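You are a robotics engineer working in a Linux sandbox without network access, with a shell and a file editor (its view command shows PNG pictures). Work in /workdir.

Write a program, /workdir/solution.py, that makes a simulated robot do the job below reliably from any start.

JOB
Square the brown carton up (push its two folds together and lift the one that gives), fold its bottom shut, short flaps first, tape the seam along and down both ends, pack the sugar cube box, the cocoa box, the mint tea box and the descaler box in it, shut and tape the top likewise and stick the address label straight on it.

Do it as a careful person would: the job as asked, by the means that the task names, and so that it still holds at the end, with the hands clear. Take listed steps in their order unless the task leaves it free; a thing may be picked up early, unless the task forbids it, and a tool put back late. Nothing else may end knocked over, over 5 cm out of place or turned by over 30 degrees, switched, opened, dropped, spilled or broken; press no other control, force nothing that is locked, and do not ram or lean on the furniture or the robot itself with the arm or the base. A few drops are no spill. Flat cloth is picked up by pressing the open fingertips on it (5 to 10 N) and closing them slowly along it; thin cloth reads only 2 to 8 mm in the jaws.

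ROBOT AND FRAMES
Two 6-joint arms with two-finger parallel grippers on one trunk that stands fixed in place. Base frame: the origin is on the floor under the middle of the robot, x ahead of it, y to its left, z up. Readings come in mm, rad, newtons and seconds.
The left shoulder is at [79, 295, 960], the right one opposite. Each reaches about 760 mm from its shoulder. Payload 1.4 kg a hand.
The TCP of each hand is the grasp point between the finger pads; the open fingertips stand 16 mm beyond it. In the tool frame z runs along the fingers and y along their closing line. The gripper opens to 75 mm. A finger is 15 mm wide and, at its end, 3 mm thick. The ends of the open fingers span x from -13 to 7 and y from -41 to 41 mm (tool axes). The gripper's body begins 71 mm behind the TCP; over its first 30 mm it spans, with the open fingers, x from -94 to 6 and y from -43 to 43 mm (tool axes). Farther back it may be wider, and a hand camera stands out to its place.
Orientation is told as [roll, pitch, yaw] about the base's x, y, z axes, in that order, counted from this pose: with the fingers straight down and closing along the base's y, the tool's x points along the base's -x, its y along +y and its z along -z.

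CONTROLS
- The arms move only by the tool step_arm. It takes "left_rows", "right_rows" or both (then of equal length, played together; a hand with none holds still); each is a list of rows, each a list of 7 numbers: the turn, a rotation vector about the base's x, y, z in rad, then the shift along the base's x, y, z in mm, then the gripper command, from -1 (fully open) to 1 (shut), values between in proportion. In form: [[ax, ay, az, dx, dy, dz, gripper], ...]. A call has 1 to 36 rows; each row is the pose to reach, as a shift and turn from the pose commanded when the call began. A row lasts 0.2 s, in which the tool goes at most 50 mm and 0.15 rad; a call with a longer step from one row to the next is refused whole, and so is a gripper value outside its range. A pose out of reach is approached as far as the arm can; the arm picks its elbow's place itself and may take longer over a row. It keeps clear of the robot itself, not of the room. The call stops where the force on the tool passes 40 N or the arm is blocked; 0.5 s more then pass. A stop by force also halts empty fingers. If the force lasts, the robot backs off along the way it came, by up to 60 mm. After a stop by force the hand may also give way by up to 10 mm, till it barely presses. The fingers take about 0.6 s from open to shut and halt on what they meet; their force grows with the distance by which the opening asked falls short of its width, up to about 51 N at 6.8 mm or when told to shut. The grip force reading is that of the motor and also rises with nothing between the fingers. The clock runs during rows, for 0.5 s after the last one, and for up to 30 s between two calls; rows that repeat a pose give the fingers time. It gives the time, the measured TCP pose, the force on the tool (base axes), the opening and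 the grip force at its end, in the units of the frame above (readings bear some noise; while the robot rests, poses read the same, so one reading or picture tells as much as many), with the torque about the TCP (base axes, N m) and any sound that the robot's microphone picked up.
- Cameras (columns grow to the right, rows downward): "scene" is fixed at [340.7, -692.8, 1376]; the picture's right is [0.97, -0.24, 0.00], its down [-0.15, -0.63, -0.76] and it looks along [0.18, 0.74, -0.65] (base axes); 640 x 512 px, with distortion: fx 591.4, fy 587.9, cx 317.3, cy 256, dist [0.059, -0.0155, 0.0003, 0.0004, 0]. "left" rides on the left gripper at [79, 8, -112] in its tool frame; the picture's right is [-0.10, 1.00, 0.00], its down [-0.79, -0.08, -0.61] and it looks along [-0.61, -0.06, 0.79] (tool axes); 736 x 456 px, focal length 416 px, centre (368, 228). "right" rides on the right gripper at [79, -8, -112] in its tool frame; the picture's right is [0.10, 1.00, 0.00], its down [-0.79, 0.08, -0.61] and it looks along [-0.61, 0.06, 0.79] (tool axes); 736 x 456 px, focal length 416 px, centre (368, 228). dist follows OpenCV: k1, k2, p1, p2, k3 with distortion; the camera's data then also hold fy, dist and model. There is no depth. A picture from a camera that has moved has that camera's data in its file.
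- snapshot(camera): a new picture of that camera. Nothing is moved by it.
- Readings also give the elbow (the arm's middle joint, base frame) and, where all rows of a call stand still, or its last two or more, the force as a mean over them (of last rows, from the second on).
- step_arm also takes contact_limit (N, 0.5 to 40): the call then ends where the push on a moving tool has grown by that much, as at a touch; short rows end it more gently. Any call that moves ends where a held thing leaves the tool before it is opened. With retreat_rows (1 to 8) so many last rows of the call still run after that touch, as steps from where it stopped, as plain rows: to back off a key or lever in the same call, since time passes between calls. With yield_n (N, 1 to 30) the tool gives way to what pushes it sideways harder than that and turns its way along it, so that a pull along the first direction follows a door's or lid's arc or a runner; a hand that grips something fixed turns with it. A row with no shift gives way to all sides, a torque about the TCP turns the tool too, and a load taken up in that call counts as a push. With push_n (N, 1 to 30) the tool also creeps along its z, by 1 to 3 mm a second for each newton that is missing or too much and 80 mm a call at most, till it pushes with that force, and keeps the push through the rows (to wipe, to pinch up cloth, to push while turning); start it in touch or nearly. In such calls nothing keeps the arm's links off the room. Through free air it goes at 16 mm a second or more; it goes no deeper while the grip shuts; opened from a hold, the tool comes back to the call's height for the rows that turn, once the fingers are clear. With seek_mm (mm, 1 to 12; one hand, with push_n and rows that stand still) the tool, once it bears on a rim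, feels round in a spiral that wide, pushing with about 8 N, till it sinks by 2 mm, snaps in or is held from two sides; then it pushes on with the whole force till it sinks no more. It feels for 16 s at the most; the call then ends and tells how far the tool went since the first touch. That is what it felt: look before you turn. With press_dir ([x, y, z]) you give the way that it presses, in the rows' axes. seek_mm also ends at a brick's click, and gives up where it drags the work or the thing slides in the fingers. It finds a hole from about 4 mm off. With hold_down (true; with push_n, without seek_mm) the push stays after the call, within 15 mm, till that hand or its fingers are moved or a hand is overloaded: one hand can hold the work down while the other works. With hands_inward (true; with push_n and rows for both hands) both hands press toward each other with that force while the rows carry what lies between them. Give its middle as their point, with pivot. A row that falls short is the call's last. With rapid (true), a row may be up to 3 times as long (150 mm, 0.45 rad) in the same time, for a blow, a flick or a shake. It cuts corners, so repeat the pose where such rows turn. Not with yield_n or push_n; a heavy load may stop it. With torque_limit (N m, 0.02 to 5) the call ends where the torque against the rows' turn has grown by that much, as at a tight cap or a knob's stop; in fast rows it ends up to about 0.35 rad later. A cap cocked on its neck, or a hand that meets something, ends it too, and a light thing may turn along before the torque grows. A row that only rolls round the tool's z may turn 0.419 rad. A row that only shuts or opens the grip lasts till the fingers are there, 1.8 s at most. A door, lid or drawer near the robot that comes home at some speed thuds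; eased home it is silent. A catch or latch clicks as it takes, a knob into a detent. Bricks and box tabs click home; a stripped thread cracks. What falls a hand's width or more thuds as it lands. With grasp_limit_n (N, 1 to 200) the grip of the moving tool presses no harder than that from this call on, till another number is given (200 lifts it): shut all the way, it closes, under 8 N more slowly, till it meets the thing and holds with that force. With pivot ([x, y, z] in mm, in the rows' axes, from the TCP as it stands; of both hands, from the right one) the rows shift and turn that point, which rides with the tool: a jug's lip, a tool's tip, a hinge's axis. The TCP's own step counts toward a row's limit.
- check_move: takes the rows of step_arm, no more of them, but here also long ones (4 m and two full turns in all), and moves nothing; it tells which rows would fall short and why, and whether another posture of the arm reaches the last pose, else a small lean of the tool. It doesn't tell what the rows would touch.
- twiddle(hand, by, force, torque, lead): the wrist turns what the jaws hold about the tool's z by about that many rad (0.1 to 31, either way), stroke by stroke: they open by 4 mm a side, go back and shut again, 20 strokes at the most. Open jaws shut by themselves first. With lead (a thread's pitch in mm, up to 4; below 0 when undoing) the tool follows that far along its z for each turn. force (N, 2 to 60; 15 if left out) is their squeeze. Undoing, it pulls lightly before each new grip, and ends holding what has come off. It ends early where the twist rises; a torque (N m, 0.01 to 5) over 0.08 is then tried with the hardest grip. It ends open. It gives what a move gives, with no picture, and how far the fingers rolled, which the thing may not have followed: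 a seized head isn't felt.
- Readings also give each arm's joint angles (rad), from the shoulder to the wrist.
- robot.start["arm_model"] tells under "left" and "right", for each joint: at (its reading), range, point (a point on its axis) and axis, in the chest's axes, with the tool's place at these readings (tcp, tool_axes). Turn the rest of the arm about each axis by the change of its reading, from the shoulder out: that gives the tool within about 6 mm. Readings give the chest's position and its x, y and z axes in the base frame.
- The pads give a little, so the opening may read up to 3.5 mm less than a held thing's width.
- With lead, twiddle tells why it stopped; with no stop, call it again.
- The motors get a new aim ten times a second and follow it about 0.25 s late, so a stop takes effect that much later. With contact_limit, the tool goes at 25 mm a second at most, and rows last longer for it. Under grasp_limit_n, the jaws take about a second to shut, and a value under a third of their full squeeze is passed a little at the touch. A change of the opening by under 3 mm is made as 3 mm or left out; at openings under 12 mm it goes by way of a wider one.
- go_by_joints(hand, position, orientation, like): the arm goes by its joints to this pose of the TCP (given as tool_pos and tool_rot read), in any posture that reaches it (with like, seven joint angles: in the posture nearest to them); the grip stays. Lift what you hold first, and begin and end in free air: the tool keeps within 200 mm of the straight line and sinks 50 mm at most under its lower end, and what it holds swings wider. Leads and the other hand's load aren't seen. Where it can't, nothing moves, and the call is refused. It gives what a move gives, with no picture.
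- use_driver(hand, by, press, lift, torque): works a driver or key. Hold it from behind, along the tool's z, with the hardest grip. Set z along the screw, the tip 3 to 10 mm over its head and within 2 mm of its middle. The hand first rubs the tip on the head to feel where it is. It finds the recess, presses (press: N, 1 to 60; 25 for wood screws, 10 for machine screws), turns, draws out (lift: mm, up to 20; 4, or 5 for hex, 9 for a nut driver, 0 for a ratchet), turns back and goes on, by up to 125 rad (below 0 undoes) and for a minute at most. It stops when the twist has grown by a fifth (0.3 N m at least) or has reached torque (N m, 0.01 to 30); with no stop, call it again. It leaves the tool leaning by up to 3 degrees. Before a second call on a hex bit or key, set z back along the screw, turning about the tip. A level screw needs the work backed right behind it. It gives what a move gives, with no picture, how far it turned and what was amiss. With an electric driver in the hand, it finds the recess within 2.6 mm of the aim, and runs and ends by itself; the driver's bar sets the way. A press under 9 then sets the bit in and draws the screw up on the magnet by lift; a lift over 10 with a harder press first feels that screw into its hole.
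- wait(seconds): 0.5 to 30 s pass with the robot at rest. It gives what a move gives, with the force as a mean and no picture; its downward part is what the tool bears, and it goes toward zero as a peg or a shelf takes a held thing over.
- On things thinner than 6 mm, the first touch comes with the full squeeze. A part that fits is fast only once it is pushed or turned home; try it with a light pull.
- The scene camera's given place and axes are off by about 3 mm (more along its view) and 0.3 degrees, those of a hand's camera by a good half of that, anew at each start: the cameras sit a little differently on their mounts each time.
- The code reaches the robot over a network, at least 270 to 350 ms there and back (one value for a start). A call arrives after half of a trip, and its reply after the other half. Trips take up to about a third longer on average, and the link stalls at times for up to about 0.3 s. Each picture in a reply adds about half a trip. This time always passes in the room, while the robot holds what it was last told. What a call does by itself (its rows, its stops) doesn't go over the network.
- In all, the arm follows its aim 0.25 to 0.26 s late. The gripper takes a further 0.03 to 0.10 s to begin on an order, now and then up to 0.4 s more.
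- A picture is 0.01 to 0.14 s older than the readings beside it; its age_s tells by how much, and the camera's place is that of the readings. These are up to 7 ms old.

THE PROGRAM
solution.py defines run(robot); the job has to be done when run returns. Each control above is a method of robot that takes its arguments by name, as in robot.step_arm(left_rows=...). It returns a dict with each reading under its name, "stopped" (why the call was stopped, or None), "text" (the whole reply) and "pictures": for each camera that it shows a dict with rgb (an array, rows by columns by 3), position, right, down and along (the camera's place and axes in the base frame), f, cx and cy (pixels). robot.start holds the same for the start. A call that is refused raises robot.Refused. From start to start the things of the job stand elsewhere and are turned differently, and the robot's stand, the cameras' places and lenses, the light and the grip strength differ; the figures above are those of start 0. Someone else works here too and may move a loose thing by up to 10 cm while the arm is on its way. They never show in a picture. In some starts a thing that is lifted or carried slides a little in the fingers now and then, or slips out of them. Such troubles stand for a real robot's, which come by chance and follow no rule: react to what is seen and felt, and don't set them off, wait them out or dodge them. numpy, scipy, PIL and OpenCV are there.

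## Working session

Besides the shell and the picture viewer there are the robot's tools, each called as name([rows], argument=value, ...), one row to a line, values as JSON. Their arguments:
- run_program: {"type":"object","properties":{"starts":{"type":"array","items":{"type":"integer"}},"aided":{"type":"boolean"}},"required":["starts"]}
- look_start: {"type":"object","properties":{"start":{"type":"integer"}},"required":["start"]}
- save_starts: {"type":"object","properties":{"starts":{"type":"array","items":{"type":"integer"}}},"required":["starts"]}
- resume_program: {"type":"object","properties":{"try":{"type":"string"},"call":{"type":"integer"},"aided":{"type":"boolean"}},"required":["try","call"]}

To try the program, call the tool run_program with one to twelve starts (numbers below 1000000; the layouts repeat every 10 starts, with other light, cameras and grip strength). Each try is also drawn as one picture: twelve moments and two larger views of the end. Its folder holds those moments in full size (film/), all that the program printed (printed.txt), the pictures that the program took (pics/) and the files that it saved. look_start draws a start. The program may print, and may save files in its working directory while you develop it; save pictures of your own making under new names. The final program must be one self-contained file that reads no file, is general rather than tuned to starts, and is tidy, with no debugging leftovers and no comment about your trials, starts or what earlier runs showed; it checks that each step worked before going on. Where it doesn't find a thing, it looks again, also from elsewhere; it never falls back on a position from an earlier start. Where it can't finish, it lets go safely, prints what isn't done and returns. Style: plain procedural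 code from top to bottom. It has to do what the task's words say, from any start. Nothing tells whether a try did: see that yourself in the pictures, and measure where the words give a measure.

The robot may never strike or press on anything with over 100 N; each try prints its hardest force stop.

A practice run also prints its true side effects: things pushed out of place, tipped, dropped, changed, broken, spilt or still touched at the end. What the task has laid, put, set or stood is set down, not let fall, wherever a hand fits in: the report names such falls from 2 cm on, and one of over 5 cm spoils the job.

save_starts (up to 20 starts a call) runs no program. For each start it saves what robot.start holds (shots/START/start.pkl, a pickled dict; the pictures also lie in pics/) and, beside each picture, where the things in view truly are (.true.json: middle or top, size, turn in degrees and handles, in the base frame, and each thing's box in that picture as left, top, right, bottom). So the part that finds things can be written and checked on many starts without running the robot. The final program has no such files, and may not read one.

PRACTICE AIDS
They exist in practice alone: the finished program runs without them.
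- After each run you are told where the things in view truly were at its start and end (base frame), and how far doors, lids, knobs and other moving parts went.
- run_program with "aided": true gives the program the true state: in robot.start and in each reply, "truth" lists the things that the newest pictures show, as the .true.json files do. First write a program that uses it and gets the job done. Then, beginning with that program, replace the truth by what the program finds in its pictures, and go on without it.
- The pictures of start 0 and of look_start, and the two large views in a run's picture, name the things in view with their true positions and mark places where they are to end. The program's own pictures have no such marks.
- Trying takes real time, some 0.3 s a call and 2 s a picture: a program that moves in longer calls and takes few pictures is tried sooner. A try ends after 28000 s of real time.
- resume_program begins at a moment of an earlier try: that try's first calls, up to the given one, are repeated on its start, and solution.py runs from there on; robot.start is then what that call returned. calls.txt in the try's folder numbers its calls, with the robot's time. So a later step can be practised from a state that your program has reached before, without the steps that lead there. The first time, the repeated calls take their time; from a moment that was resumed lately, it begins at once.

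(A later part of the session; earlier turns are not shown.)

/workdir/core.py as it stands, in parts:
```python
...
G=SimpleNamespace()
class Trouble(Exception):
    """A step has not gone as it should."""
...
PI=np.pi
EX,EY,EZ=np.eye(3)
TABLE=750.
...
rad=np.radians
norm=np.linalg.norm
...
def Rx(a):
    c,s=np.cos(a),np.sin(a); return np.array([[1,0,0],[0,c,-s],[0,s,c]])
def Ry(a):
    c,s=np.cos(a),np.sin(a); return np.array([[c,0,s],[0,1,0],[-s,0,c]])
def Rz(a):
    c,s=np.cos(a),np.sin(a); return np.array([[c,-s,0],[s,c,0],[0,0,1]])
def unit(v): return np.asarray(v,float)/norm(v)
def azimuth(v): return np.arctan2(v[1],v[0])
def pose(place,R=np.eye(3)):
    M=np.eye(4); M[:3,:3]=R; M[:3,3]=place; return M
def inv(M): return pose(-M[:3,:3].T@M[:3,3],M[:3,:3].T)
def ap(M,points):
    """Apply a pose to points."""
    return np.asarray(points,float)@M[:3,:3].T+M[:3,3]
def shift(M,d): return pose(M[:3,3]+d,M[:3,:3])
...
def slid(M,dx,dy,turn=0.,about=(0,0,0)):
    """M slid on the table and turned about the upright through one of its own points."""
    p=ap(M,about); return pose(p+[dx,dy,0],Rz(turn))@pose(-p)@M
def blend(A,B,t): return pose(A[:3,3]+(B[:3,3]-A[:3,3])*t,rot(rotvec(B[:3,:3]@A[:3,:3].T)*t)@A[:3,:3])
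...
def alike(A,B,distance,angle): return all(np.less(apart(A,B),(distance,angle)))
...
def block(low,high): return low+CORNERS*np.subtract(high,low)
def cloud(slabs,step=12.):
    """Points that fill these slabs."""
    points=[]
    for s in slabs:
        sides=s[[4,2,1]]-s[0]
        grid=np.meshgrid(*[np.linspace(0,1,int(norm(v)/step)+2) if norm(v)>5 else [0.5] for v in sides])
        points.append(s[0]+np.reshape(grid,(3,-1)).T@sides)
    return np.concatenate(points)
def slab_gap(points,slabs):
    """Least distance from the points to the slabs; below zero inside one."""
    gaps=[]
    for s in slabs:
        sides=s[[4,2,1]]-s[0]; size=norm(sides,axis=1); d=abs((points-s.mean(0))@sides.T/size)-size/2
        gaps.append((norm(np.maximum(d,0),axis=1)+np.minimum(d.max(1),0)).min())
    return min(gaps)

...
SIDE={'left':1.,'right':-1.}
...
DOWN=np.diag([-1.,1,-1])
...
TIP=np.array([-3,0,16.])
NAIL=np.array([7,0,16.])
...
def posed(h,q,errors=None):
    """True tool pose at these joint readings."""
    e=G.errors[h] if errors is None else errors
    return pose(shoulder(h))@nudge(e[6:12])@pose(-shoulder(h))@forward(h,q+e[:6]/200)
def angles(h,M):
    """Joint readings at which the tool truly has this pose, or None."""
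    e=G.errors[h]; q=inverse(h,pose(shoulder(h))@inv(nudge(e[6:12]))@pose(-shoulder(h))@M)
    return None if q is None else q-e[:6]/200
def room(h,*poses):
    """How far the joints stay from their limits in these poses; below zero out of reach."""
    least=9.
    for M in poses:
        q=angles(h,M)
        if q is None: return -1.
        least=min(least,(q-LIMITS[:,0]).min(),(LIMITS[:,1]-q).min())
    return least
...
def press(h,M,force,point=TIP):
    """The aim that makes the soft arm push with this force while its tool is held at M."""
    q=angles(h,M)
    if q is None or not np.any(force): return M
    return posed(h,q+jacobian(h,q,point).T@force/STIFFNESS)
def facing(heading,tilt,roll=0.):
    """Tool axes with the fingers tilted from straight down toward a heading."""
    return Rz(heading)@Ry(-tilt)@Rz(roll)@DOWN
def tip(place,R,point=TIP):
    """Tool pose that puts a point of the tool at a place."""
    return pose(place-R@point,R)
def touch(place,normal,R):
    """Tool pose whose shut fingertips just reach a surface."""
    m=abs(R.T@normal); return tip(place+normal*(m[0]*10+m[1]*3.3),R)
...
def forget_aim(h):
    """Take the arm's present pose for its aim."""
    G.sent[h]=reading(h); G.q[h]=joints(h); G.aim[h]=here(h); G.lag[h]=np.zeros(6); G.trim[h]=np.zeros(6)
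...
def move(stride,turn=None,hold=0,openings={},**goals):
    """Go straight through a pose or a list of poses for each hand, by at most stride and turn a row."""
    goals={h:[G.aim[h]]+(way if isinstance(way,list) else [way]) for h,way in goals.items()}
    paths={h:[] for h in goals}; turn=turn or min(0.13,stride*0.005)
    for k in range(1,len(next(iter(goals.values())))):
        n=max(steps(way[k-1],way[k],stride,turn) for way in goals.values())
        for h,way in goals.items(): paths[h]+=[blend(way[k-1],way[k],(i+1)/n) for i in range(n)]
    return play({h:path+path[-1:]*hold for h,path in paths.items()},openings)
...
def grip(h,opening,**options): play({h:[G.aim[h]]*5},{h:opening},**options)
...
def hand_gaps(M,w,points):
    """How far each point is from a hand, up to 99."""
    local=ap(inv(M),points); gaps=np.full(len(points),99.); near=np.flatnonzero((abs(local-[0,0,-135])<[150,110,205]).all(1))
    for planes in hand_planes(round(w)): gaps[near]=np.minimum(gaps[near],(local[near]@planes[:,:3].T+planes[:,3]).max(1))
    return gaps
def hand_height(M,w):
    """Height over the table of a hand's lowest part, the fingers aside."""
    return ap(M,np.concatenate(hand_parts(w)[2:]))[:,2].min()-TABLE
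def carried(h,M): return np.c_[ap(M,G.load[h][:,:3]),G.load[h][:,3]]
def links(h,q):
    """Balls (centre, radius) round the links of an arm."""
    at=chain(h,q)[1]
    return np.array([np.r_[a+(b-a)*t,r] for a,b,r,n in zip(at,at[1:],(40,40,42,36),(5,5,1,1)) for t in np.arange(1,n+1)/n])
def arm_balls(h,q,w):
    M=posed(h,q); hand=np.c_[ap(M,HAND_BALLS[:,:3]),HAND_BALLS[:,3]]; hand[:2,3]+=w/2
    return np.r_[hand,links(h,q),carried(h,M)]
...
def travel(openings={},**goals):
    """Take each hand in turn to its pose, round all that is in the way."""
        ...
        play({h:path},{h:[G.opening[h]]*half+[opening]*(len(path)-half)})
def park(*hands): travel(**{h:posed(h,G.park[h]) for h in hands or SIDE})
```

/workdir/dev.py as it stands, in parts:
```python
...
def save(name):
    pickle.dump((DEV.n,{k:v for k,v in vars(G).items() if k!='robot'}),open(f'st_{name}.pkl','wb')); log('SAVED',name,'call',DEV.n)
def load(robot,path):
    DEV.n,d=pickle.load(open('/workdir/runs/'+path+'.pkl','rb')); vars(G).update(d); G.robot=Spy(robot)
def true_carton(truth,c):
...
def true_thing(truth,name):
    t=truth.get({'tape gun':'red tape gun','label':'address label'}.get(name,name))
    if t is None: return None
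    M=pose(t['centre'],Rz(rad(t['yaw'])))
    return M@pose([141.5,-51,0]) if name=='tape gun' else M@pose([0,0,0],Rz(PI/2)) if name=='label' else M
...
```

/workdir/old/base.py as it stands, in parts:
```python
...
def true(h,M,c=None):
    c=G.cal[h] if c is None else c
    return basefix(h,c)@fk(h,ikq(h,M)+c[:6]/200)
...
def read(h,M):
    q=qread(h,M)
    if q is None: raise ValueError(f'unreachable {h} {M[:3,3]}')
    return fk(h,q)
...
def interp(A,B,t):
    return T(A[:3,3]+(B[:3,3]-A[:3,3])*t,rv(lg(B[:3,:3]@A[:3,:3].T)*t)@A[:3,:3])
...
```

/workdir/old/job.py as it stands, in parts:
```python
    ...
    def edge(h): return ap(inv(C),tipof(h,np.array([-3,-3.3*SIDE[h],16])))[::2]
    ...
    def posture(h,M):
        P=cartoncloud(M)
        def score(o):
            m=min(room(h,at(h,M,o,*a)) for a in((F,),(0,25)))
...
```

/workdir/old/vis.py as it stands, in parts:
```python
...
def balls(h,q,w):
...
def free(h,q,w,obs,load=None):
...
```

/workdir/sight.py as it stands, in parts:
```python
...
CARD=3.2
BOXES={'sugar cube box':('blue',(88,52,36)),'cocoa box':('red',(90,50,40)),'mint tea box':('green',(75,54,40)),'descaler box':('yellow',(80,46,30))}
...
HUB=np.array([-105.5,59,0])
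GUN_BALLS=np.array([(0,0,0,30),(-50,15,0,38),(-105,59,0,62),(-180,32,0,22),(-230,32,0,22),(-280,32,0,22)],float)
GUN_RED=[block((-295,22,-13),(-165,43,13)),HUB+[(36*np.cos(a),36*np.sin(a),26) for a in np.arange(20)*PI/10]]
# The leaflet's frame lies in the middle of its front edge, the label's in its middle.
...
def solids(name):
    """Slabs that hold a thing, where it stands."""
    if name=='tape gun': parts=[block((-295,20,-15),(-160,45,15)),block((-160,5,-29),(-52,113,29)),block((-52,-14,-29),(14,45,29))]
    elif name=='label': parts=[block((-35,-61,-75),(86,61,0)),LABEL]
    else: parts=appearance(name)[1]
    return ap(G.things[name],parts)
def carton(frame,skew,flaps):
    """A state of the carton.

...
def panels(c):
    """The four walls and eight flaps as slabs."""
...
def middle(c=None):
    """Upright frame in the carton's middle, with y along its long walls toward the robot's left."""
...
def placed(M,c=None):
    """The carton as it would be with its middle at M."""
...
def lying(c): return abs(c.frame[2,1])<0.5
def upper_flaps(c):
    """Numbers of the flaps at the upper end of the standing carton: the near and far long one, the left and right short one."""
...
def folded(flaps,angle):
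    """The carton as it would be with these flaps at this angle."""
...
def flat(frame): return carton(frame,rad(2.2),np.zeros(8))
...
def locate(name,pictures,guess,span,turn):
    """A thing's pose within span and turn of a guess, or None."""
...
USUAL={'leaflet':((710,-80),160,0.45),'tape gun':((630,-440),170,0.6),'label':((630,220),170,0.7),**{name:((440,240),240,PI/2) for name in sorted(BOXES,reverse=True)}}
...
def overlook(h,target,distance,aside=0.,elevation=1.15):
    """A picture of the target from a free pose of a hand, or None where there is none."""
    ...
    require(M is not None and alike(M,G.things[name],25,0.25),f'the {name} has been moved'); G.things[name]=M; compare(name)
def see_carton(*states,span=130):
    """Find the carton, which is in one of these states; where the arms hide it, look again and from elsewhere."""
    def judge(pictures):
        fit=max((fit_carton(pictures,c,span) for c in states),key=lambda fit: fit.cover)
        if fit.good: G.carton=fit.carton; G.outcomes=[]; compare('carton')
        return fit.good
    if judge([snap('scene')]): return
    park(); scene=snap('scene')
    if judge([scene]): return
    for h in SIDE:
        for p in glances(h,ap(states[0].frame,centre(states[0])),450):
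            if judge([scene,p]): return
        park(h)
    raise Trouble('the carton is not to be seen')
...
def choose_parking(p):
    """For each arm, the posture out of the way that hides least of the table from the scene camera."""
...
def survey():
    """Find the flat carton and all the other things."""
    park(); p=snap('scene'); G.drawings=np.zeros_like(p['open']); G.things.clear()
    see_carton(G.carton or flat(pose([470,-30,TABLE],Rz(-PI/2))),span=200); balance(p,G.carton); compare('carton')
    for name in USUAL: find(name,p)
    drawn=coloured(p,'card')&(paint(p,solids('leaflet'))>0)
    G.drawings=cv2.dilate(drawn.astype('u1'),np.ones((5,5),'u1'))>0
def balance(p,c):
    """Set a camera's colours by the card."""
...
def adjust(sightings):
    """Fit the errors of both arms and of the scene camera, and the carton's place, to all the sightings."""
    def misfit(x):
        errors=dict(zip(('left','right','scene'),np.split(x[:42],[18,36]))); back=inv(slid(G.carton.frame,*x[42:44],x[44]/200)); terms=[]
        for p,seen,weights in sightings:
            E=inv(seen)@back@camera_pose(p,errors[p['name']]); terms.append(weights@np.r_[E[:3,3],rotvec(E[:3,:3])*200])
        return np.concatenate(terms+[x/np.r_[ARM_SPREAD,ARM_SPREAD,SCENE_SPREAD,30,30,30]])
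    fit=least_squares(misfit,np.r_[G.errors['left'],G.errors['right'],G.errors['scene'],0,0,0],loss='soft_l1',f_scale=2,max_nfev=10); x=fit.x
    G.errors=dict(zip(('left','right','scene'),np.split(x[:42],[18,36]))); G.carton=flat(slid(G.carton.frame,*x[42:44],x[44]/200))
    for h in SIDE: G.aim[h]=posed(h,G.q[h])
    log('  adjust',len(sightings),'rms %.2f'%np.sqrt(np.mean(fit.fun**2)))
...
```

```bash
cd /workdir && cat > steps.py <<'EOF'

#### Choosing places and postures
def best(options,rate):
    """The first of the options whose rating reaches 1, or else the one that is rated highest."""
    rated=[]
    for option in options:
        rated.append((rate(option),option))
        if rated[-1][0]>=1: break
    log('  best of',len(rated),'rated %.2f'%max(r for r,_ in rated))
    return max(rated,key=lambda pair: pair[0])[1]
def surroundings(*spared):
    """Points of all the things but the carton."""
    return cloud([part for name in G.things if name not in spared for part in solids(name)],15)
def fitness(poses,points,slabs=()):
    """1 or more where these (hand, pose, opening) are well within reach, and they and the slabs keep clear of the points."""
    rating=min([9]+[room(h,M)/0.12 for h,M,_ in poses])
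    if rating<0.2: return rating-9
    gaps=[min(hand_gaps(M,w,points).min(),hand_height(M,w)+5) for _,M,w in poses]
    return min(rating,min(gaps+[slab_gap(points,[s]) for s in slabs])/15)
def places(x,y,z,headings):
    """Frames for the carton's middle round a place, the nearest first; the headings of its length are in degrees."""
    grid=product(range(-75,76,15),range(-90,91,15),range(len(headings)))
    for dx,dy,k in sorted(grid,key=lambda at: np.hypot(at[0],at[1])+12*at[2]): yield pose([x+dx,y+dy,z],Rz(rad(headings[k]-90)))
def expect(*states):
    """Note what may become of the carton in this step."""
    G.outcomes=list(states)
def review(*states):
    """Get the hands out of the way and see what has become of the carton."""
    park(); see_carton(*states)

#### Squaring the carton up
def pin_pose(C,y,z): return tip(ap(C,[30,y,z]),facing(azimuth(C[:3,1])-0.3,0.85,-PI/2))
def bend_pose(C,skew,lean,force=0.):
    """The right hand on the raised fold or, once that is upright, on the wall under it."""
    low=np.clip((PI/2-skew)/0.3,0,1); along=np.array([np.cos(skew),0,np.sin(skew)]); normal=np.cross(EY,along)
    place=[105,-15,CARD]+(along*150+[6,0,-20])*low+(along*128+normal*6)*(1-low)
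    return press('right',tip(ap(C,place),Rz(azimuth(C[:3,1]))@Rx(0.1)@Ry(-lean)@DOWN),C[:3,:3]@normal*-force)
def square_place():
    """Where the carton can be opened and bent over, as a frame of its front wall."""
    points=surroundings()
    def rate(M):
        C=M@pose([0,0,0],Rz(-PI/2)); poses=[('left',pin_pose(C,*at),0) for at in((-165,55),(-112,3))]
        bent=[part for skew in(31,90,138) for part in panels(carton(C,rad(skew),np.zeros(8)))]
        return fitness(poses+[('right',shift(bend_pose(C,rad(31),0.4),C[:3,0]*20),0)],points,bent)
    return best(places(495,-35,TABLE,[90]),rate)@pose([0,0,0],Rz(-PI/2))
def open_folds():
    """Push the two folds together, lift the one that gives, and take the opening carton to its place."""
    if G.carton.skew>rad(15): return
    C=G.carton.frame; goal=square_place(); edge={h:np.array([-3,-3.3*SIDE[h],16]) for h in SIDE}
    expect(*[carton(frame,rad(31),np.zeros(8)) for frame in(goal,C)])
    def finger(h,frame,u,z,tilt,lean,inward=0.,down=0.):
        M=tip(ap(frame,[u,0,z]),frame[:3,:3]@Rz(PI/2)@Rx(-SIDE[h]*tilt)@Ry(-lean)@DOWN,edge[h])
        return press(h,M,frame[:3,0]*inward*SIDE[h]-EZ*down,edge[h])
    def lean_for(h,*ats): return best(np.arange(0,0.9,0.05),lambda lean: room(h,*[finger(h,*at,lean) for at in ats])/0.15)
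    def found(h): return ap(inv(C)@here(h),edge[h])
    left=lean_for('left',(C,-118,2,.3),(C,-118,90,.3),(goal,-107,2,.35),(goal,-135,60,.4))
    early=lean_for('right',(C,268,3,.25),(C,268,90,.25)); late=lean_for('right',(goal,115,145,0),(goal,200,150,0))
    travel({'left':0,'right':0},left=finger('left',C,-115,90,.3,left),right=finger('right',C,265,90,.25,early)); confirm_carton()
    move(15,left=finger('left',C,-115,14,.3,left),right=finger('right',C,265,14,.25,early)); settle('left','right')
    # Both hands feel for the table; the right one then stays a little above it.
    low=2+10*left; move(4,left=finger('left',C,-112,low,.3,left,0,3),right=finger('right',C,262,2+10*early,.25,early,0,3))
    high=found('right')[2]+6; move(4,right=finger('right',C,262,high,.25,early)); settle('right',within=0.7)
    for stride,force,lift in((6,5,0),(12,20,0),(5,20,20),(5,20,42)):
        move(stride,hold=1,left=finger('left',C,-105,low,.3,left,force,3),right=finger('right',C,255-lift**2/500,high+lift,.25,early,force,force*lift/360))
        log('  folds',found('left'),found('right'),norm(found('left')-found('right')))
        require(norm(found('left')-found('right'))>345,'the fingers missed the folds')
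    def opened(skew,force,gone,tilt,under):
        frame=blend(C,goal,gone); at=np.array([107+150*np.cos(rad(skew)),1+150*np.sin(rad(skew))-under]); push=force*unit(at+[105,0])
        return finger('left',frame,-105,low,.3+.1*gone,left,push[0]+2*(gone>0)),finger('right',frame,*at,tilt,early+(late-early)*gone,*push)
    for stage in((25,10,0,.2,0),(35,7,0,.1,0),(45,6,.3,0,2),(55,6,1,0,5),(70,5,1,0,10),(84,5,1,0,14)): move(10,**dict(zip(SIDE,opened(*stage))))
    way=[opened(skew,force,1,0,under) for skew,force,under in((65,2,10),(50,1,8),(38,0,6),(32,0,3))]
    move(12,**dict(zip(SIDE,map(list,zip(*way))))); out=goal[:3,0]*15
    move(15,left=[shift(G.aim['left'],d) for d in(EZ*3-out,EZ*150-out*1.6)],right=[shift(G.aim['right'],out+EZ*z) for z in(5,90)])
    review(*G.outcomes,G.carton); require(G.carton.skew>rad(15),'the carton stayed flat')
def overbend():
    """Pin the carton by a flap and hold it bent well past square, so that it springs back to square."""
    C,skew=G.carton.frame,G.carton.skew
    if skew>rad(83): return
    expect(carton(C,PI/2,np.zeros(8))); skews=np.linspace(skew,rad(142 if skew<rad(60) else 148),10)
    lean=best(np.arange(0.1,0.9,0.05),lambda lean: room('right',*[bend_pose(C,a,lean) for a in skews])/0.12)
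    first=shift(bend_pose(C,skew,lean),C[:3,0]*20); pins=[pin_pose(C,*at) for at in((-165,55),(-135,14),(-112,8),(-112,3))]
    travel({'left':0,'right':0},left=pins[0],right=shift(first,EZ*60)); confirm_carton()
    move(12,left=pins[1],right=first); settle('left'); move(6,left=pins[2:]); move(12,hold=2,left=press('left',pins[3],-EZ*9))
    way=[bend_pose(C,a,lean,min(4,(a-skew)*5)) for a in skews]
    move(10,hold=1,right=way[:5]); move(10,hold=2,right=way[5:]); wait(20)
    back=[bend_pose(C,a,lean) for a in np.linspace(skews[-1],rad(70),7)]
    move(12,right=back+[shift(back[-1],C[:3,0]*20+EZ*60)]); move(12,left=pins[2::-1])
    review(*G.outcomes,G.carton); require(abs(G.carton.skew-PI/2)<rad(8) or G.carton.skew>PI/2,'the carton is not square')

#### Moving the carton
def shove_pose(h,M,posture,force=0.,off=0.):
    normal=M[:3,1]*SIDE[h]; R=facing(azimuth(-normal)+posture[0],posture[1])
    return press(h,touch(ap(M,[0,SIDE[h]*(108+off),12]),normal,R),-normal*force)
def shove_posture(h,M):
    """Heading and tilt with which a hand best presses on an end wall of the carton."""
    walls=cloud(panels(placed(M)),10); things=surroundings()
    def score(posture):
        on,off=shove_pose(h,M,posture),shove_pose(h,M,posture,off=25); reach=room(h,off,shove_pose(h,M,posture,7))
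        if reach<0: return reach-20
        own=hand_gaps(on,0,walls[norm(walls-ap(on,TIP),axis=1)>30]).min(); other=min(hand_gaps(P,0,things).min() for P in(on,off))
        return min(reach,0.2)*10+min(own,10)/5+min(other,hand_height(on,0),15)/5-abs(posture[0])/2+posture[1]*1.5
    return np.array(max(product(np.arange(-1.2,1.21,0.15),np.arange(0.45,1.21,0.15)),key=score))
def shove(N):
    """Slide the carton to a place between the two hands."""
    for within in(1,1.3,1.6):
        M=middle(); N=shift(N,EZ*(M[2,3]-N[2,3]))
        if alike(M,N,12*within,0.09*within): return
        expect(placed(blend(M,N,0.5)),placed(N)); ends={h:(shove_posture(h,M),shove_posture(h,N)) for h in SIDE}
        def both(*stages): return {h:[shove_pose(h,blend(M,N,t),ends[h][0]*(1-t)+ends[h][1]*t,*how) for t,*how in stages] for h in SIDE}
        travel({'left':0,'right':0},**{h:way[0] for h,way in both((0,0,25)).items()}); confirm_carton()
        move(12,**both((0,0,8))); settle('left','right'); move(5,hold=1,**both((0,),(0,7)))
        move(8,hold=1,**both(*[(t,7) for t in np.linspace(0.1,1,10)])); move(8,**both((1,),(1,0,25))); review(placed(N))
    require(alike(middle(),N,25,0.17),'the carton does not slide to its place')
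def clamp_pose(h,M,turned,grab,angle,out=0.,force=0.):
    """An open hand flat on an end wall of the carton, which has been turned over by so much."""
    s=SIDE[h]; lean=np.arcsin(min(np.sin(rad(24)),0.215/max(-np.cos(angle+turned),0.01)))
    R=M[:3,:3]@Ry(angle-PI)@Rx(-s*(PI/2-lean))@Rz(s*PI/2)@DOWN
    return press(h,tip(ap(M,[grab[0],s*(108+out),grab[1]]),R,NAIL),-M[:3,1]*s*force)
def tumble_way(M,N):
    """The carton's frames and turns as it is lifted at M, turned a quarter away from the robot, and set down at N."""
    way=[]
    for t in np.linspace(0,1,21):
        A=blend(M,N@pose([0,0,0],Ry(PI/2)),t); A[2,3]=TABLE+24+(M[2,3]-TABLE)*np.cos(t*PI/2)+(N[2,3]-TABLE)*np.sin(t*PI/2); way.append((A,t*PI/2))
    return way+[(shift(way[-1][0],-EZ*26),PI/2)]
def tumble(to_lie):
    """Turn the carton over by a quarter between the hands: from lying on to its top flaps, or from there to lying."""
    if lying(G.carton)==to_lie: return
    M=middle(); grab,near=((-55,15),(480,-20,828)) if to_lie else((-22,42),(435,-20,877)); points=surroundings()
    def rate(option):
        N,angle=option; way=tumble_way(M,N); stages=[(*at,grab,angle,0,9) for at in way[::3]]+[(M,0,grab,angle,20),(*way[-1],grab,angle,15)]
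        return fitness([(h,clamp_pose(h,*stage),36) for h in SIDE for stage in stages],points,panels(placed(way[-1][0])))
    N,angle=best(product(list(places(*near,[90]))[:45],rad([95,90,100,85,105,80,110])),rate); way=tumble_way(M,N)
    expect(placed(shift(way[-1][0],EZ*2)))
    def both(way,*how): return {h:[clamp_pose(h,*at,grab,angle,*how) for at in way] for h in SIDE}
    travel({'left':36,'right':36},**{h:clamp_pose(h,M,0,grab,angle,20) for h in SIDE}); confirm_carton()
    move(15,**both([(M,0)],8)); settle('left','right'); move(4,**both([(M,0)])); move(8,hold=2,**both([(M,0)],0,9))
    span=norm(ap(here('left'),NAIL)-ap(here('right'),NAIL)); log('  clamp',span); require(abs(span-216)<22,'the hands do not hold the carton')
    move(10,**both(way[:-1],0,9)); move(4,hold=2,**both(way[-1:],0,9)); move(8,**both(way[-1:])); move(8,**both([way[-1],way[-2]],14))
    review(*G.outcomes,G.carton); require(lying(G.carton)==to_lie,'the carton has not turned over')
def stand_pose(M,N,t,back=0.):
    """The left hand on the upper long flap of the carton, on its way from lying at M to standing at N."""
    A=blend(M,N@pose([0,0,0],Ry(PI/2)),t); A[2,3]=TABLE+53.7*np.sin(t*PI/2)+78.2*np.cos(t*PI/2)
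    return A@pose([-114,-20,76.6],facing(-0.58,PI/2,-PI/2))@pose([0,0,-back])
def stand_fitness(M,N,points):
    poses=[('left',stand_pose(M,N,*at),36) for at in((0,60),(0,),(.25,),(.5,),(.75,),(1,),(1,55))]
    return fitness(poses,points,[*panels(placed(M)),*panels(placed(N@pose([0,0,0],Ry(PI/2))))])
def stand_up():
    """Pull the lying carton up by a flap on to its taped bottom."""
    if not lying(G.carton): return
    points=surroundings(); goal=pack_place(placed(shift(middle(),-EZ*24.5)@pose([0,0,0],Ry(PI/2))))
    shove(best(places(500,-50,828,[118,124,112]),lambda M: stand_fitness(M,pose([*goal[:2,3],803.7],M[:3,:3]),points))); M=middle()
    halfway=[pose([*place[:2,3],803.7],blend(goal,M,t)[:3,:3]) for place in(goal,*places(440,-50,0,[90])) for t in(0,0.5,1)]
    N=best(halfway[:120],lambda N: stand_fitness(M,N,points)); expect(placed(N@pose([0,0,0],Ry(PI/2))))
    travel({'left':36},left=stand_pose(M,N,0,60)); confirm_carton()
    move(12,left=stand_pose(M,N,0,45)); settle('left'); move(10,left=stand_pose(M,N,0)); settle('left'); pinch_card('left')
    move(10,0.06,1,left=[press('left',stand_pose(M,N,t),EZ*0.6*(1-t)) for t in np.linspace(0,1,13)])
    move(5,hold=1,left=press('left',G.aim['left'],-EZ*0.5)); grip('left',24); move(12,left=stand_pose(M,N,1,55))
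    review(*G.outcomes,G.carton); require(not lying(G.carton),'the carton has not stood up')
def pinch_card(h):
    grip(h,0); require(1<width(h)<6,'the fingers did not get the flap')

#### Folding the flaps
def short_flap_pose(h,M,R,angle,force=0.,off=0.,radius=60,face=1):
    """A shut hand on the outer (face 1) or inner (-1) face of an upper short flap that stands at this angle."""
    s=SIDE[h]; along=np.array([0,-s*np.sin(angle),np.cos(angle)]); normal=M[:3,:3]@[0,s*np.cos(angle),np.sin(angle)]*face
    return press(h,touch(ap(M,[0,s*106.6,47]+along*radius)+normal*(1.6+off),normal,M[:3,:3]@R),-normal*force)
def splay_pose(h,M,lean,out,force=0.,off=0.,radius=64):
    if h=='left': R=facing(-PI/2+lean,np.interp(out,[0,1,2],[0,0.1,0.35]))
    else: R=Rx(np.interp(out,[0,1,2],[-0.12,0,0.3]))@facing(0,lean)
    return short_flap_pose(h,M,R,-out,force,off,radius,-1)
def splay_fitness(h,M,lean,points): return fitness([(h,splay_pose(h,M,lean,*at),0) for at in((0,0,16,100),(0.5,3),(1.3,4),(2.1,4.8))],points)
def splay():
    """Bend the short top flaps outward, out of the way of the hand that packs."""
    M=middle(); points=surroundings(); flaps=upper_flaps(G.carton)[2:]
    if G.carton.flaps[flaps].max()<rad(-45): return
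    lean={h:best(np.arange(0.1 if h=='right' else 0,0.8,0.05),lambda lean: splay_fitness(h,M,lean,points)) for h in SIDE}
    start=dict(zip(SIDE,np.clip(-G.carton.flaps[flaps],0,1))); expect(folded(flaps,rad(-72)))
    def both(*stages): return {h:[splay_pose(h,M,lean[h],max(out,start[h]),*how) for out,*how in stages] for h in SIDE}
    travel({'left':0,'right':0},**{h:way[0] for h,way in both((0,0,16,100)).items()}); confirm_carton(); settle('left','right')
    move(10,**both((0,0,14),(0,0,4)))
    move(10,hold=1,**both(*[(rad(a),np.interp(a,[0,30,120],[0,3.2,4.8])) for a in range(0,121,10)])); wait(5)
    move(10,**both((rad(100),2.8),(rad(85),1.2),(rad(70),),(rad(60),0,25)))
    review(*G.outcomes); require(G.carton.flaps[flaps].max()<rad(-45),'a short flap still stands up')
def fold_pose(h,M,heading,angle,*how):
    return short_flap_pose(h,M,facing(-SIDE[h]*heading,np.interp(angle,[-1.5,0,1.2,2.3,2.65],[0.9,1.05,0.8,0.5,0.3])),angle,*how)
def fold_short(farthest):
    """Press both short flaps in past level and hold them there, so that they stay down."""
    M=middle(); flaps=upper_flaps(G.carton); start=dict(zip(SIDE,np.minimum(G.carton.flaps[flaps[2:]],0)-0.33))
    points=surroundings(); long=cloud(panels(G.carton)[4+flaps[:2]],8); rest=farthest*0.62; expect(folded(flaps[2:],rest))
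    def rate(h,heading):
        stages=[(start[h],0,0,102)]+[(a,force) for a in(0,0.7,1.4,farthest) for force in(0,5)]
        poses=[(h,fold_pose(h,M,heading,*stage),0) for stage in stages]
        return min(fitness(poses,points),min(hand_gaps(P,0,long).min() for _,P,_ in poses[1::2])/10)
    heading={h:best([1.3,1.2,1.4,1.1,1.5,*np.arange(1,0.1,-0.1)],lambda heading: rate(h,heading)) for h in SIDE}
    def both(*stages): return {h:[fold_pose(h,M,heading[h],*stage) for stage in stages] for h in SIDE}
    travel({'left':0,'right':0},**{h:fold_pose(h,M,heading[h],start[h],0,0,102) for h in SIDE}); confirm_carton(); settle('left','right')
    extra=-min(start.values())-0.33
    move(10,**{h:[fold_pose(h,M,heading[h],start[h]*(1-t),2*t*extra,0,80-20*t) for t in np.linspace(0,1,7)] for h in SIDE})
    move(10,**both(*[(rad(a),min(4,a/10+3*extra)) for a in range(0,61,10)]))
    move(10,hold=2,**both(*[(a,0.5+a*1.9+extra) for a in np.linspace(rad(70),farthest,9)])); wait(30)
    log('  short',[ap(inv(M)@here(h),TIP) for h in SIDE])
    move(10,**both((farthest-0.26,3.5),(farthest-0.52,2),(rest,),(rest,0,30),(rad(80),0,90)))
    review(*G.outcomes); require(G.carton.flaps[flaps[2:]].min()>rad(55),'a short flap has not stayed down')
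def roll_pose(M,side,angle,back=0.,force=0.):
    """The left hand on the end of the far (side 1) or near (-1) long flap."""
    P=M@pose([side*(76.6-52*np.sin(angle)),94,50.5+52*np.cos(angle)],Ry(-side*angle)@facing(-PI/2,rad(72)))
    return press('left',P@pose([0,0,-back]),-EZ*force)
def keep_pose(M,z,force=0.): return press('right',tip(ap(M,[-24,0,z]),M[:3,:3]@facing(0,0.4),NAIL),-EZ*force)
def fold_long(side):
    """Roll a long flap down over the short ones; it springs back to about halfway."""
    M=middle(); flaps=upper_flaps(G.carton); flap=flaps[(side+1)//2]; start=G.carton.flaps[flap]
    if start>rad(30): return
    expect(folded(flap,rad(43))); springy=side>0 and G.carton.flaps[flaps[2:]].min()<rad(88)
    travel({'left':40},left=roll_pose(M,side,start,50))
    if springy: travel({'right':75},right=keep_pose(M,90))
    confirm_carton()
    if springy: move(10,right=keep_pose(M,70)); settle('right'); move(6,hold=1,right=[keep_pose(M,48),keep_pose(M,36,2)])
    move(12,left=roll_pose(M,side,start,36)); settle('left'); move(10,left=roll_pose(M,side,start)); settle('left'); pinch_card('left')
    move(8,0.07,2,left=[roll_pose(M,side,a,0,3) for a in np.linspace(start+0.05,rad(78),9)]); wait(3)
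    move(8,0.06,1,left=[roll_pose(M,side,rad(a),0,force) for a,force in((66,1.5),(56,0.7),(47,0))])
    grip('left',16); move(10,left=[roll_pose(M,side,rad(47),42),shift(roll_pose(M,side,rad(47),60),EZ*15)])
    if springy: move(12,right=[keep_pose(M,55),shift(keep_pose(M,140),-M[:3,0]*25)])
    review(*G.outcomes); require(G.carton.flaps[flap]>rad(25),'a long flap has not stayed down')

#### Taping
# The hand's pose in the gun's frame: as the gun lies at first, and turned about for taping.
CARRY_GRASP=pose([-196.5,32.5,-7],Ry(-rad(35))@DOWN)
TAPE_GRASP=pose([-190,32.5,-7],DOWN@Rz(PI))
def take_gun(grasp):
    require(overlook('right',ap(G.things['tape gun'],[-165,45,0]),330) is not None,'the tape gun is out of reach'); spot('tape gun','right')
    P=G.things['tape gun']@grasp; travel({'right':50},right=shift(P,EZ*70))
    move(15,right=shift(P,EZ*12)); settle('right'); move(5,right=P); settle('right'); grip('right',0)
    require(17<width('right')<27,'the fingers did not get the handle')
    hold('right','tape gun',grasp,GUN_BALLS); G.weight['right']=(4.5,ap(inv(grasp),[-125,50,0])); move(8,right=shift(P,EZ*40))
def hold(h,name,grasp,balls):
    """Note that a hand has a thing, with this pose in the thing's frame."""
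    G.held[h]=SimpleNamespace(name=name,grasp=grasp,source=G.things.pop(name)); G.load[h]=np.c_[ap(inv(grasp),balls[:,:3]),balls[:,3]]
def release(h):
    G.held[h]=None; G.load[h]=np.zeros((0,4)); G.weight[h]=(0,None)
def lay_gun(place):
    P=place@G.held['right'].grasp; travel(right=shift(P,EZ*45)); move(12,right=shift(P,EZ*20)); settle('right'); move(5,right=shift(P,EZ*3))
    release('right'); G.things['tape gun']=place; move(4,hold=2,right=P); grip('right',50); move(15,right=shift(P,EZ*70))
def gun_fitness(place,grasps,points):
    poses=[('right',shift(place@grasp,EZ*z),50) for grasp in grasps for z in(0,70)]
    return fitness(poses,points,ap(place,GUN_SOLIDS))
def turn_gun():
    """Lay the gun so that it can be taken for taping."""
    home=G.things['tape gun']; points=surroundings('tape gun'); walls=cloud(panels(G.carton))
    if gun_fitness(home,[TAPE_GRASP],points)>0.5: return
    options=sorted(product(range(0,-61,-20),range(0,-81,-20),rad(range(20,81,6))),key=lambda x: np.hypot(x[0],x[1])+60*x[2])
    def rate(place): return min(gun_fitness(place,(CARRY_GRASP,TAPE_GRASP),points),slab_gap(walls,ap(place,GUN_SOLIDS))/50)
    place=best((slid(home,*x,HUB) for x in options),rate)
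    take_gun(CARRY_GRASP); G.gun_home=G.held['right'].source if G.gun_home is None else G.gun_home; lay_gun(place)
def return_gun():
    if alike(G.things['tape gun'],G.gun_home,15,0.1): return
    take_gun(CARRY_GRASP); lay_gun(G.gun_home); park(); find('tape gun')
    require(alike(G.things['tape gun'],G.gun_home,25,0.17),'the tape gun is not back in its place')
def gun_pose(M,y,z,lean):
    """The gun with its roller at (y, z) over the carton's seam and its handle leaning toward the left end."""
    x=-EZ*np.cos(lean)-EY*np.sin(lean); up=EZ*np.sin(lean)-EY*np.cos(lean)
    return M@pose([0,y,z],np.c_[x,up,np.cross(x,up)])
def straddle_pose(M,y,z,force=0.): return press('left',tip(ap(M,[0,y,z]),M[:3,:3]@facing(-PI/2,0.55),NAIL),-EZ*force)
def steady_pose(M,x,y,z,force=0.): return press('left',tip(ap(M,[x,y,z]),facing(-PI/2,1.1)),-EZ*force)
GUN_LEAN=rad(57)
def tape_place():
    """Where the long flaps can be rolled down and the seam taped."""
    points=surroundings(); c=G.carton
    def rate(M):
        guns=[gun_pose(M,*at) for at in((-150,10,0),(-119,6,0),(-100,64,0),(92,64,GUN_LEAN),(121,6,GUN_LEAN),(135,6,rad(30)))]
        left=[roll_pose(M,side,a,back) for side in(1,-1) for a,back in((0,50),(0,0),(rad(78),0),(rad(47),60))]
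        left+=[straddle_pose(M,45,118),straddle_pose(M,45,52,13),steady_pose(M,140,30,100),steady_pose(M,0,-25,58,12)]
        poses=[('left',P,40) for P in left]+[('right',P@TAPE_GRASP,22) for P in guns]+[('right',keep_pose(M,90),75)]
        return fitness(poses,points,[*panels(placed(M,c)),*[part for P in guns for part in ap(P,GUN_SOLIDS)]])
    return best(places(505,-100,middle()[2,3],[140,145,135,150,130]),rate)
def tape():
    """Hold the long flaps down, run the gun up one end, along the seam and down the other end, and cut."""
    take_gun(TAPE_GRASP); M=middle(); grasp=G.held['right'].grasp; axle=ap(inv(grasp),[0,0,0]); push=4.3; tail=6
    shut=folded(upper_flaps(G.carton),PI/2); expect(shut)
    def roller(y,z,lean,force=(0,0)): return press('right',gun_pose(M,y,z,lean)@grasp,M[:3,:3]@np.r_[0,force],axle)
    def found(): return ap(inv(M)@here('right'),axle)[1:]
    def round_corner(start,lean):
        """Feel the roller round an edge; start is the angle from upright of the face that it leaves."""
        def normal(a): return np.array([np.sin(a),np.cos(a)])
        place=first=found(); lead=6
        for _ in range(18):
            sunk=(first-place)@normal(start); log('  corner',place,lead)
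            if sunk>20: return
            a=start+np.arccos(np.clip(1-(sunk-1)/17,0,1)); onward=normal(a+PI/2)
            move(8,hold=1,right=roller(*(place+lead*onward),lean,0.5*onward-3.5*normal(min(a+0.3*(sunk>3),start+PI/2))))
            lead=lead+4 if(found()-place)@onward<2.5 else 6; place=found()
        raise Trouble('the roller does not go round an edge')
    travel({'left':68},right=roller(-150,tail+10,0),left=straddle_pose(M,45,118)); confirm_carton()
    move(10,left=straddle_pose(M,45,100)); settle('left')
    for z,force,opening in((88,1,66),(78,4,60),(68,7,52),(60,9,44),(54,11,38),(52,13,34)): move(8,openings={'left':opening},left=straddle_pose(M,45,z,force))
    held=ap(inv(M)@here('left'),NAIL); log('  straddle',held); require(held[2]<60,'the long flaps do not go down')
    see_carton(shut,retreat=False); M=middle()
    move(10,right=roller(-128,tail,0)); settle('right',point=axle)
    move(4,hold=2,right=[roller(-119,tail,0),roller(-119,tail,0,(push,0))]); log('  touch',found())
    move(4,hold=1,right=roller(-119,42,0,(push,0))); round_corner(-PI/2,0); top=found()[1]
    move(5,hold=1,right=[roller(y,top,0,(0,-push)) for y in(-80,-10)])
    # The tape now holds the flaps. The left hand makes way, and steadies the carton from behind the gun.
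    move(10,left=[straddle_pose(M,45,50,4),straddle_pose(M,45,52),straddle_pose(M,60,85)]); travel({'left':0},left=steady_pose(M,140,30,100))
    move(5,0.04,1,right=roller(92,top,GUN_LEAN,(0,-push)))
    move(12,left=[steady_pose(M,0,-25,z) for z in(90,64)]); settle('left'); move(8,hold=1,left=[steady_pose(M,0,-25,58,force) for force in(0,12)])
    round_corner(0,GUN_LEAN); y,z=found()
    move(4,hold=1,right=[roller(min(y,121),z,GUN_LEAN,(-push,0)),roller(121,tail-5,GUN_LEAN,(-push,0))]); y,z=found(); log('  down',y,z)
    for lean in rad([50,43,36,29,22]):
        cut='snap' in move(4,0.04,1,right=roller(y+max(0,rad(42)-lean)*26,z,lean,(-3,0)))
        if cut: break
    move(6,right=roller(y+18,z,lean)); move(12,left=[steady_pose(M,0,-25,z) for z in(58,85)]); park('left')
    lay_gun(G.held['right'].source); review(shut); require(cut,'the tape was not cut')

#### Packing
# For each box: its place in the carton, and the tilt of the hand that brings it.
SLOTS={'sugar cube box':(-31,48,0.06),'cocoa box':(31,48,0.06),'mint tea box':(31,-48,0.38),'descaler box':(-31,-48,0.38)}
def box_grasp(name):
    _,y,tilt=SLOTS[name]; return pose([6*np.sign(y),0,G.sizes[name][2]/2-3],facing(0,tilt))
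def stow_pose(M,name,x,y,z,lean=0.):
    """The hand with a box whose lowest edge is at height z over (x, y) of the carton, leaning away from the long wall."""
    size=G.sizes[name]; pitch=max(0,np.interp(z,[-15,15,70],[0,0.2,0.4])-SLOTS[name][2])
    return M@pose([x,y,z+size[2]/2+size[1]/2*abs(np.sin(lean))],Rz(-PI/2)@Rx(lean)@Ry(-pitch))@box_grasp(name)
def stow_way(name):
    x,y,_=SLOTS[name]; lean=0.24*np.sign(x)
    return [(0,110,108),(0,0.6*y,70),(0.9*x,y,15,lean),(x,y,-12,lean),(x,y,-48,lean)]
def pack_place(c):
    """Where the standing carton c, with its short flaps splayed, is within reach for all slots and leaves the boxes free."""
    points=surroundings(); c=carton(c.frame,c.skew,c.flaps); c.flaps[upper_flaps(c)[2:]]=rad(-72)
    picks=[shift(G.things[name]@box_grasp(name),EZ*z) for name in BOXES if name in G.things for z in(0,50)]
    def rate(M):
        rating=fitness([('left',stow_pose(M,name,*at),60) for name in BOXES for at in stow_way(name)[::2]],points,panels(placed(M,c)))
        if rating<0.3: return rating
        walls=cloud(panels(placed(M,c)),20); free=min(hand_gaps(P,75,walls).min() for P in picks)/15
        return min(rating,free,splay_fitness('left',M,0,points),max(splay_fitness('right',M,lean,points) for lean in(0.1,0.3,0.5)))
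    return best(places(425,-40,803.7,[118,126,134,142]),rate)
def pack(name):
    """Take a box by its long sides and set it down in its slot."""
    if name not in G.things: return
    size=G.sizes[name]; grasp=box_grasp(name); opening=min(75,size[1]+22); M=middle(); way=stow_way(name); x,y,_,lean=way[-1]
    travel({'left':75},left=shift(G.things[name]@grasp,EZ*70)); spot(name,'left'); P=G.things[name]@grasp
    move(15,openings={'left':opening},left=shift(P,EZ*40)); settle('left'); move(8,left=P); settle('left'); grip('left',0,grasp_limit_n=25)
    require(abs(width('left')-size[1])<5,f'the fingers did not get the {name}')
    hold('left',name,grasp,np.array([(u*(size[0]/2-20),v*8,0,26) for u in(-1,0,1) for v in(-1,1)])); move(12,left=shift(P,EZ*55))
    travel(left=stow_pose(M,name,*way[0])); confirm_carton()
    move(12,left=[stow_pose(M,name,*at) for at in way[1:3]]); settle('left'); move(6,left=[stow_pose(M,name,*at) for at in way[3:]])
    P=G.aim['left']; move(5,hold=1,left=press('left',P,-EZ*1.2)); high=here('left')[2,3]-P[2,3]; log('  stowed',high)
    require(high<12,f'the {name} does not go down into the carton')
    release('left'); grip('left',size[1]+9,grasp_limit_n=200)
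    move(12,left=[stow_pose(M,name,*at) for at in((x,y,-15,lean),(0.8*x,y,10,lean),way[1],(0,90,85))])

#### The label
LABEL_GRASP=tip([-43,0,0],facing(0,rad(70),-PI/2))
def label_pose(M,height,force=0.):
    """The left hand with the label's free end on the carton's top and its held end this high."""
    y=np.sqrt(100**2-min(height-3,52)**2)-57
    return press('left',M@tip([-37,y,52.1+height],facing(-PI/2,rad(70),-PI/2)),-EZ*force)
def dab_pose(M,x,y,height,force=0.): return press('right',tip(ap(M,[x,y,52.1+height]),M[:3,:3]@facing(0.4,0.6),NAIL),-EZ*force)
def stick_label():
    """Peel the label off its feeder by the end that stands out, lay it along the carton's top and press it on."""
    require(overlook('left',G.things['label'][:3,3],240) is not None,'the label is out of reach'); spot('label','left')
    B=G.things['label']; P=B@LABEL_GRASP; M=middle()
    travel({'left':26},left=shift(P,-B[:3,0]*45)); settle('left'); move(8,left=P); settle('left'); grip('left',0)
    move(5,hold=1,left=[shift(P,EZ*up-B[:3,0]*back) for back,up in((15,0),(40,3),(70,8),(100,20),(110,60))])
    G.load['left']=np.array([[0,-10,60,45.],[0,-20,100,45]]); travel(left=label_pose(M,100)); release('left'); confirm_carton()
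    move(8,left=label_pose(M,68)); settle('left'); move(4,hold=1,left=[label_pose(M,height) for height in(52,40,25,12,5)])
    settle('left'); move(4,hold=1,left=label_pose(M,4,1))
    travel({'right':30},right=dab_pose(M,-37,-20,35)); move(8,right=dab_pose(M,-37,-20,10)); settle('right')
    move(6,hold=1,right=[dab_pose(M,-37,-20,0,force) for force in(0,6)])
    grip('left',8); move(4,hold=1,left=shift(label_pose(M,4),M[:3,1]*45+EZ*4)); move(12,left=shift(label_pose(M,4),M[:3,1]*70+EZ*50)); park('left')
    for y in(-45,0,20,45):
        move(10,right=[G.aim['right']]+[dab_pose(M,-37,y,10)]); move(6,hold=1,right=[dab_pose(M,-37,y,0,force) for force in(0,6)])
    move(10,right=[dab_pose(M,-37,45,height) for height in(0,40)]); review(G.carton)
EOF
python3 - <<'EOF'
s=open('/workdir/sight.py').read()
s=s.replace("""    if name=='tape gun': parts=[block((-295,20,-15),(-160,45,15)),block((-160,5,-29),(-52,113,29)),block((-52,-14,-29),(14,45,29))]
""","""    if name=='tape gun': parts=GUN_SOLIDS
    elif name=='beyond the boxes': parts=[block((250,0,0),(700,60,95))]
""")
s=s.replace("GUN_RED=[","GUN_SOLIDS=[block((-295,20,-15),(-160,45,15)),block((-160,5,-29),(-52,113,29)),block((-52,-14,-29),(14,45,29))]\nGUN_RED=[")
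s=s.replace("""def see_carton(*states,span=130):
    \"\"\"Find the carton, which is in one of these states; where the arms hide it, look again and from elsewhere.\"\"\"""","""def see_carton(*states,span=130,retreat=True):
    \"\"\"Find the carton, which is in one of these states. Where it is hidden and the arms may retreat, look again and from elsewhere.\"\"\"""")
s=s.replace("""    if judge([snap('scene')]): return
    park(); scene""","""    if judge([snap('scene')]) or not retreat: return
    park(); scene""")
s=s.replace("""span=200); balance(p,G.carton); compare('carton')
    for name in USUAL: find(name,p)
""","""span=200); G.carton=flat(G.carton.frame); balance(p,G.carton)
    for name in USUAL: find(name,p)
    G.things['beyond the boxes']=pose([0,max(G.things[name][1,3] for name in BOXES)+120,TABLE])
""")
s=s.replace("loss='soft_l1',f_scale=2,max_nfev=10","loss='cauchy' if len(sightings)>6 else 'soft_l1',f_scale=2.5,max_nfev=15")
open('/workdir/sight.py','w').write(s)
s=open('/workdir/core.py').read()
s=s.replace("""def park(*hands): travel(**{h:posed(h,G.park[h]) for h in hands or SIDE})""","""def park(*hands): travel(**{h:posed(h,G.park[h]) for h in hands or SIDE if abs(G.q[h]-G.park[h]).max()>0.01})""")
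open('/workdir/core.py','w').write(s)
EOF
cat > main.py <<'EOF'

#### The job
def begin(robot):
    G.robot=robot; G.last=robot.start; G.errors={'left':np.zeros(18),'right':np.zeros(18),'scene':np.zeros(6)}
    G.sent,G.q,G.aim,G.lag,G.trim,G.park,G.things,G.held,G.load,G.weight=({} for _ in range(10))
    G.opening={h:75. for h in SIDE}; G.adrift=set()
    G.gains={name:np.full(3,1/80) for name in('scene',*SIDE)}; G.carton=G.gun_home=None; G.outcomes=[]
    G.sizes={name:np.array(size,float) for name,(_,size) in BOXES.items()}
    for h in SIDE: forget_aim(h); release(h)
    p=snap('scene'); G.drawings=np.zeros_like(p['open']); choose_parking(p)
def to_tape_place(): shove(tape_place())
def to_tumble_place():
    points=surroundings(); shove(best(places(500,-30,877,[90]),lambda M: fitness([],points,panels(placed(M)))))
def to_pack_place(): shove(pack_place(G.carton))
CLOSING=[('move the carton for taping',to_tape_place),('fold the far long flap',fold_long,1),('fold the near long flap',fold_long,-1),('turn the tape gun',turn_gun),('tape the seam',tape)]
JOB=[('calibrate',calibrate),('find the things',survey),('open the carton',open_folds),('square the carton',overbend),('turn the bottom up',tumble,False),('fold the short bottom flaps',fold_short,rad(152)),*CLOSING,
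    ('move the carton for turning',to_tumble_place),('lay the carton down',tumble,True),('stand the carton up',stand_up),('move the carton for packing',to_pack_place),('splay the short top flaps',splay),
    *[(f'pack the {name}',pack,name) for name in BOXES],('fold the short top flaps',fold_short,rad(132)),*CLOSING,('put the tape gun back',return_gun),('stick the label on',stick_label)]
EOF
cat > dry.py <<'EOF'
import os,sys,json,glob
os.makedirs('/workdir/tmp/dry',exist_ok=True)
for f in ('core','sight','steps','main','dev'): exec(compile(open(f'/workdir/{f}.py').read(),f,'exec'))
os.chdir('/workdir/tmp/dry')
V='-v' in sys.argv; NOTES=[]
def log(*a):
    s=' '.join(map(str,a))
    if V: print(s)
    if 'best of' in s and float(s.split()[-1])<1 or 'lack' in s and float(s.split()[-1])>3: NOTES.append(s.strip())
def layout(k):
    T={}
    for s in range(k,50,10):
        for f in glob.glob(f'/workdir/shots/{s}/pics/*.true.json'):
            d=json.load(open(f)); d=d if isinstance(d,list) else d.get('things',d)
            for t in d: T[t['name']]=t
    return T
def leaflet(k):
    path=f'/workdir/tmp/dry/leaflet{k}.npy'
    if not os.path.exists(path):
        s=pickle.load(open(f'/workdir/shots/{k}/start.pkl','rb')); G.last=s; G.robot=SimpleNamespace(snapshot=lambda camera: s); p=real_snap('scene'); G.things.clear()
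        balance(p,G.carton); np.save(path,locate('leaflet',[p],pose([710,-80,TABLE]),160,0.45))
    return np.load(path)
real_snap,real_play,real_require=snap,play,require
class Mock:
    Refused=KeyError
    def step_arm(s,**k): return dict(G.last,text='snap',stopped=None)
    def wait(s,seconds): return G.last
def here(h): return G.aim[h]
def joints(h): return G.q[h]
def width(h): return G.opening[h]
def snap(name): return dict(open=np.zeros((2,2),bool))
def settle(*a,**k): pass
def spot(*a): pass
def find(*a): pass
def confirm_carton(): pass
def see_carton(*states,**k): G.carton=states[0]
def compare(*a): pass
def require(c,m):
    if not c and 'reach' in m: raise Trouble(m)
W={}
def worst(key,value,tag):
    if value<W.get(key,(1e9,))[0]: W[key]=(value,tag)
def play(paths,openings={},**options):
    names=list(G.things); groups=[cloud(solids(n),12) for n in names]; points=np.concatenate(groups); first=np.cumsum([0]+[len(g) for g in groups[:-1]])
    for i in range(0,len(next(iter(paths.values()))),2):
        q=dict(G.q)
        for h in paths:
            worst('room',room(h,paths[h][i]),h); q[h]=angles(h,paths[h][i])
            if q[h] is None: raise Trouble('out of reach '+h)
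        for h in paths:
            M=paths[h][i]; w=G.opening[h]; balls=np.r_[links(h,q[h]),carried(h,M)]
            gaps=np.minimum.reduceat(np.minimum((cdist(points,balls[:,:3])-balls[:,3]).min(1),hand_gaps(M,w,points)),first)
            for n,g in zip(names,gaps):
                if n not in SPARE: worst('thing',g,h+' '+n)
            worst('table',hand_height(M,w),h)
        o=arm_balls('right',q['right'],0); ML=posed('left',q['left']); MR=posed('right',q['right'])
        a=arm_balls('left',q['left'],0); worst('arms',(cdist(a[:,:3],o[:,:3])-a[:,3:]-o[:,3]).min(),'')
    real_play(paths,openings,**options); return 'snap'
for k in [int(a) for a in sys.argv[1:] if a.isdigit()]:
    T=layout(k); s=pickle.load(open(f'/workdir/shots/{k}/start.pkl','rb')); G.last=s; G.errors={'left':np.zeros(18),'right':np.zeros(18),'scene':np.zeros(6)}
    G.sent,G.q,G.aim,G.lag,G.trim,G.park,G.things,G.held,G.load,G.weight=({} for _ in range(10)); G.opening={h:75. for h in SIDE}; G.adrift=set(); G.gun_home=None; G.outcomes=[]
    G.sizes={name:np.array(size,float) for name,(_,size) in BOXES.items()}; G.gains={}
    for h in SIDE: G.park[h]=np.array([-0.9,0,1.7,1.2,PI/2,0]); G.q[h]=np.delete(s[h+'_joint angles'],2); release(h)
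    G.carton=flat(true_carton(T,flat(np.eye(4))).frame); F=G.carton.frame; G.carton=flat(pose([*F[:2,3],TABLE],Rz(azimuth(F[:3,0])))); G.things['leaflet']=leaflet(k); G.robot=Mock()
    for h in SIDE: G.q[h]=G.park[h]; G.aim[h]=posed(h,G.q[h]); G.sent[h]=G.aim[h]; G.lag[h]=np.zeros(6); G.trim[h]=np.zeros(6)
    for n in ('tape gun','label',*BOXES): G.things[n]=true_thing(T,n)
    G.things['beyond the boxes']=pose([0,max(G.things[name][1,3] for name in BOXES)+120,TABLE])
    print('== layout',k)
    for name,step,*args in JOB[2:]:
        W.clear(); NOTES.clear(); t0=time.time(); SPARE=[a for a in args if isinstance(a,str)]+['tape gun']*('tape' in step.__name__[:4] or 'gun' in name)+['label']*('label' in name); err=''
        try: step(*args)
        except Trouble as e: err=str(e)
        bad=[f'{key} {v:.2f} {tag}' for key,(v,tag) in W.items() if v<{'room':0.04,'thing':8,'table':3,'arms':-15}[key]]; M=middle()
        if bad or NOTES or err or '-a' in sys.argv or time.time()-t0>12: print(f'  {name}: ->',M[:2,3].round(),round(np.degrees(azimuth(M[:3,1]))),'%.0fs'%(time.time()-t0),bad or '',NOTES or '',err,flush=True)
        if err: break
EOF
python3 dry.py 2 -a
```

```text
== layout 2Traceback (most recent call last):
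  File "/workdir/dry.py", line 71, in <module>
    try: step(*args)
         ~~~~^^^^^^^
  File "steps", line 49, in open_folds
    if q[h] is None: raise Trouble('out of reach '+h)
                   ^^^^^^^^^^^^^^
  File "steps", line 40, in square_place
    W={}
    
  File "steps", line 13, in surroundings
    for f in glob.glob(f'/workdir/shots/{s}/pics/*.true.json'):
    
  File "sight", line 24, in solids
    class Mock:
    
  File "core", line 45, in ap
    for i in range(0,len(next(iter(paths.values()))),2):
                                    ^^^^^^^^
TypeError: 'NoneType' object is not subscriptable
```

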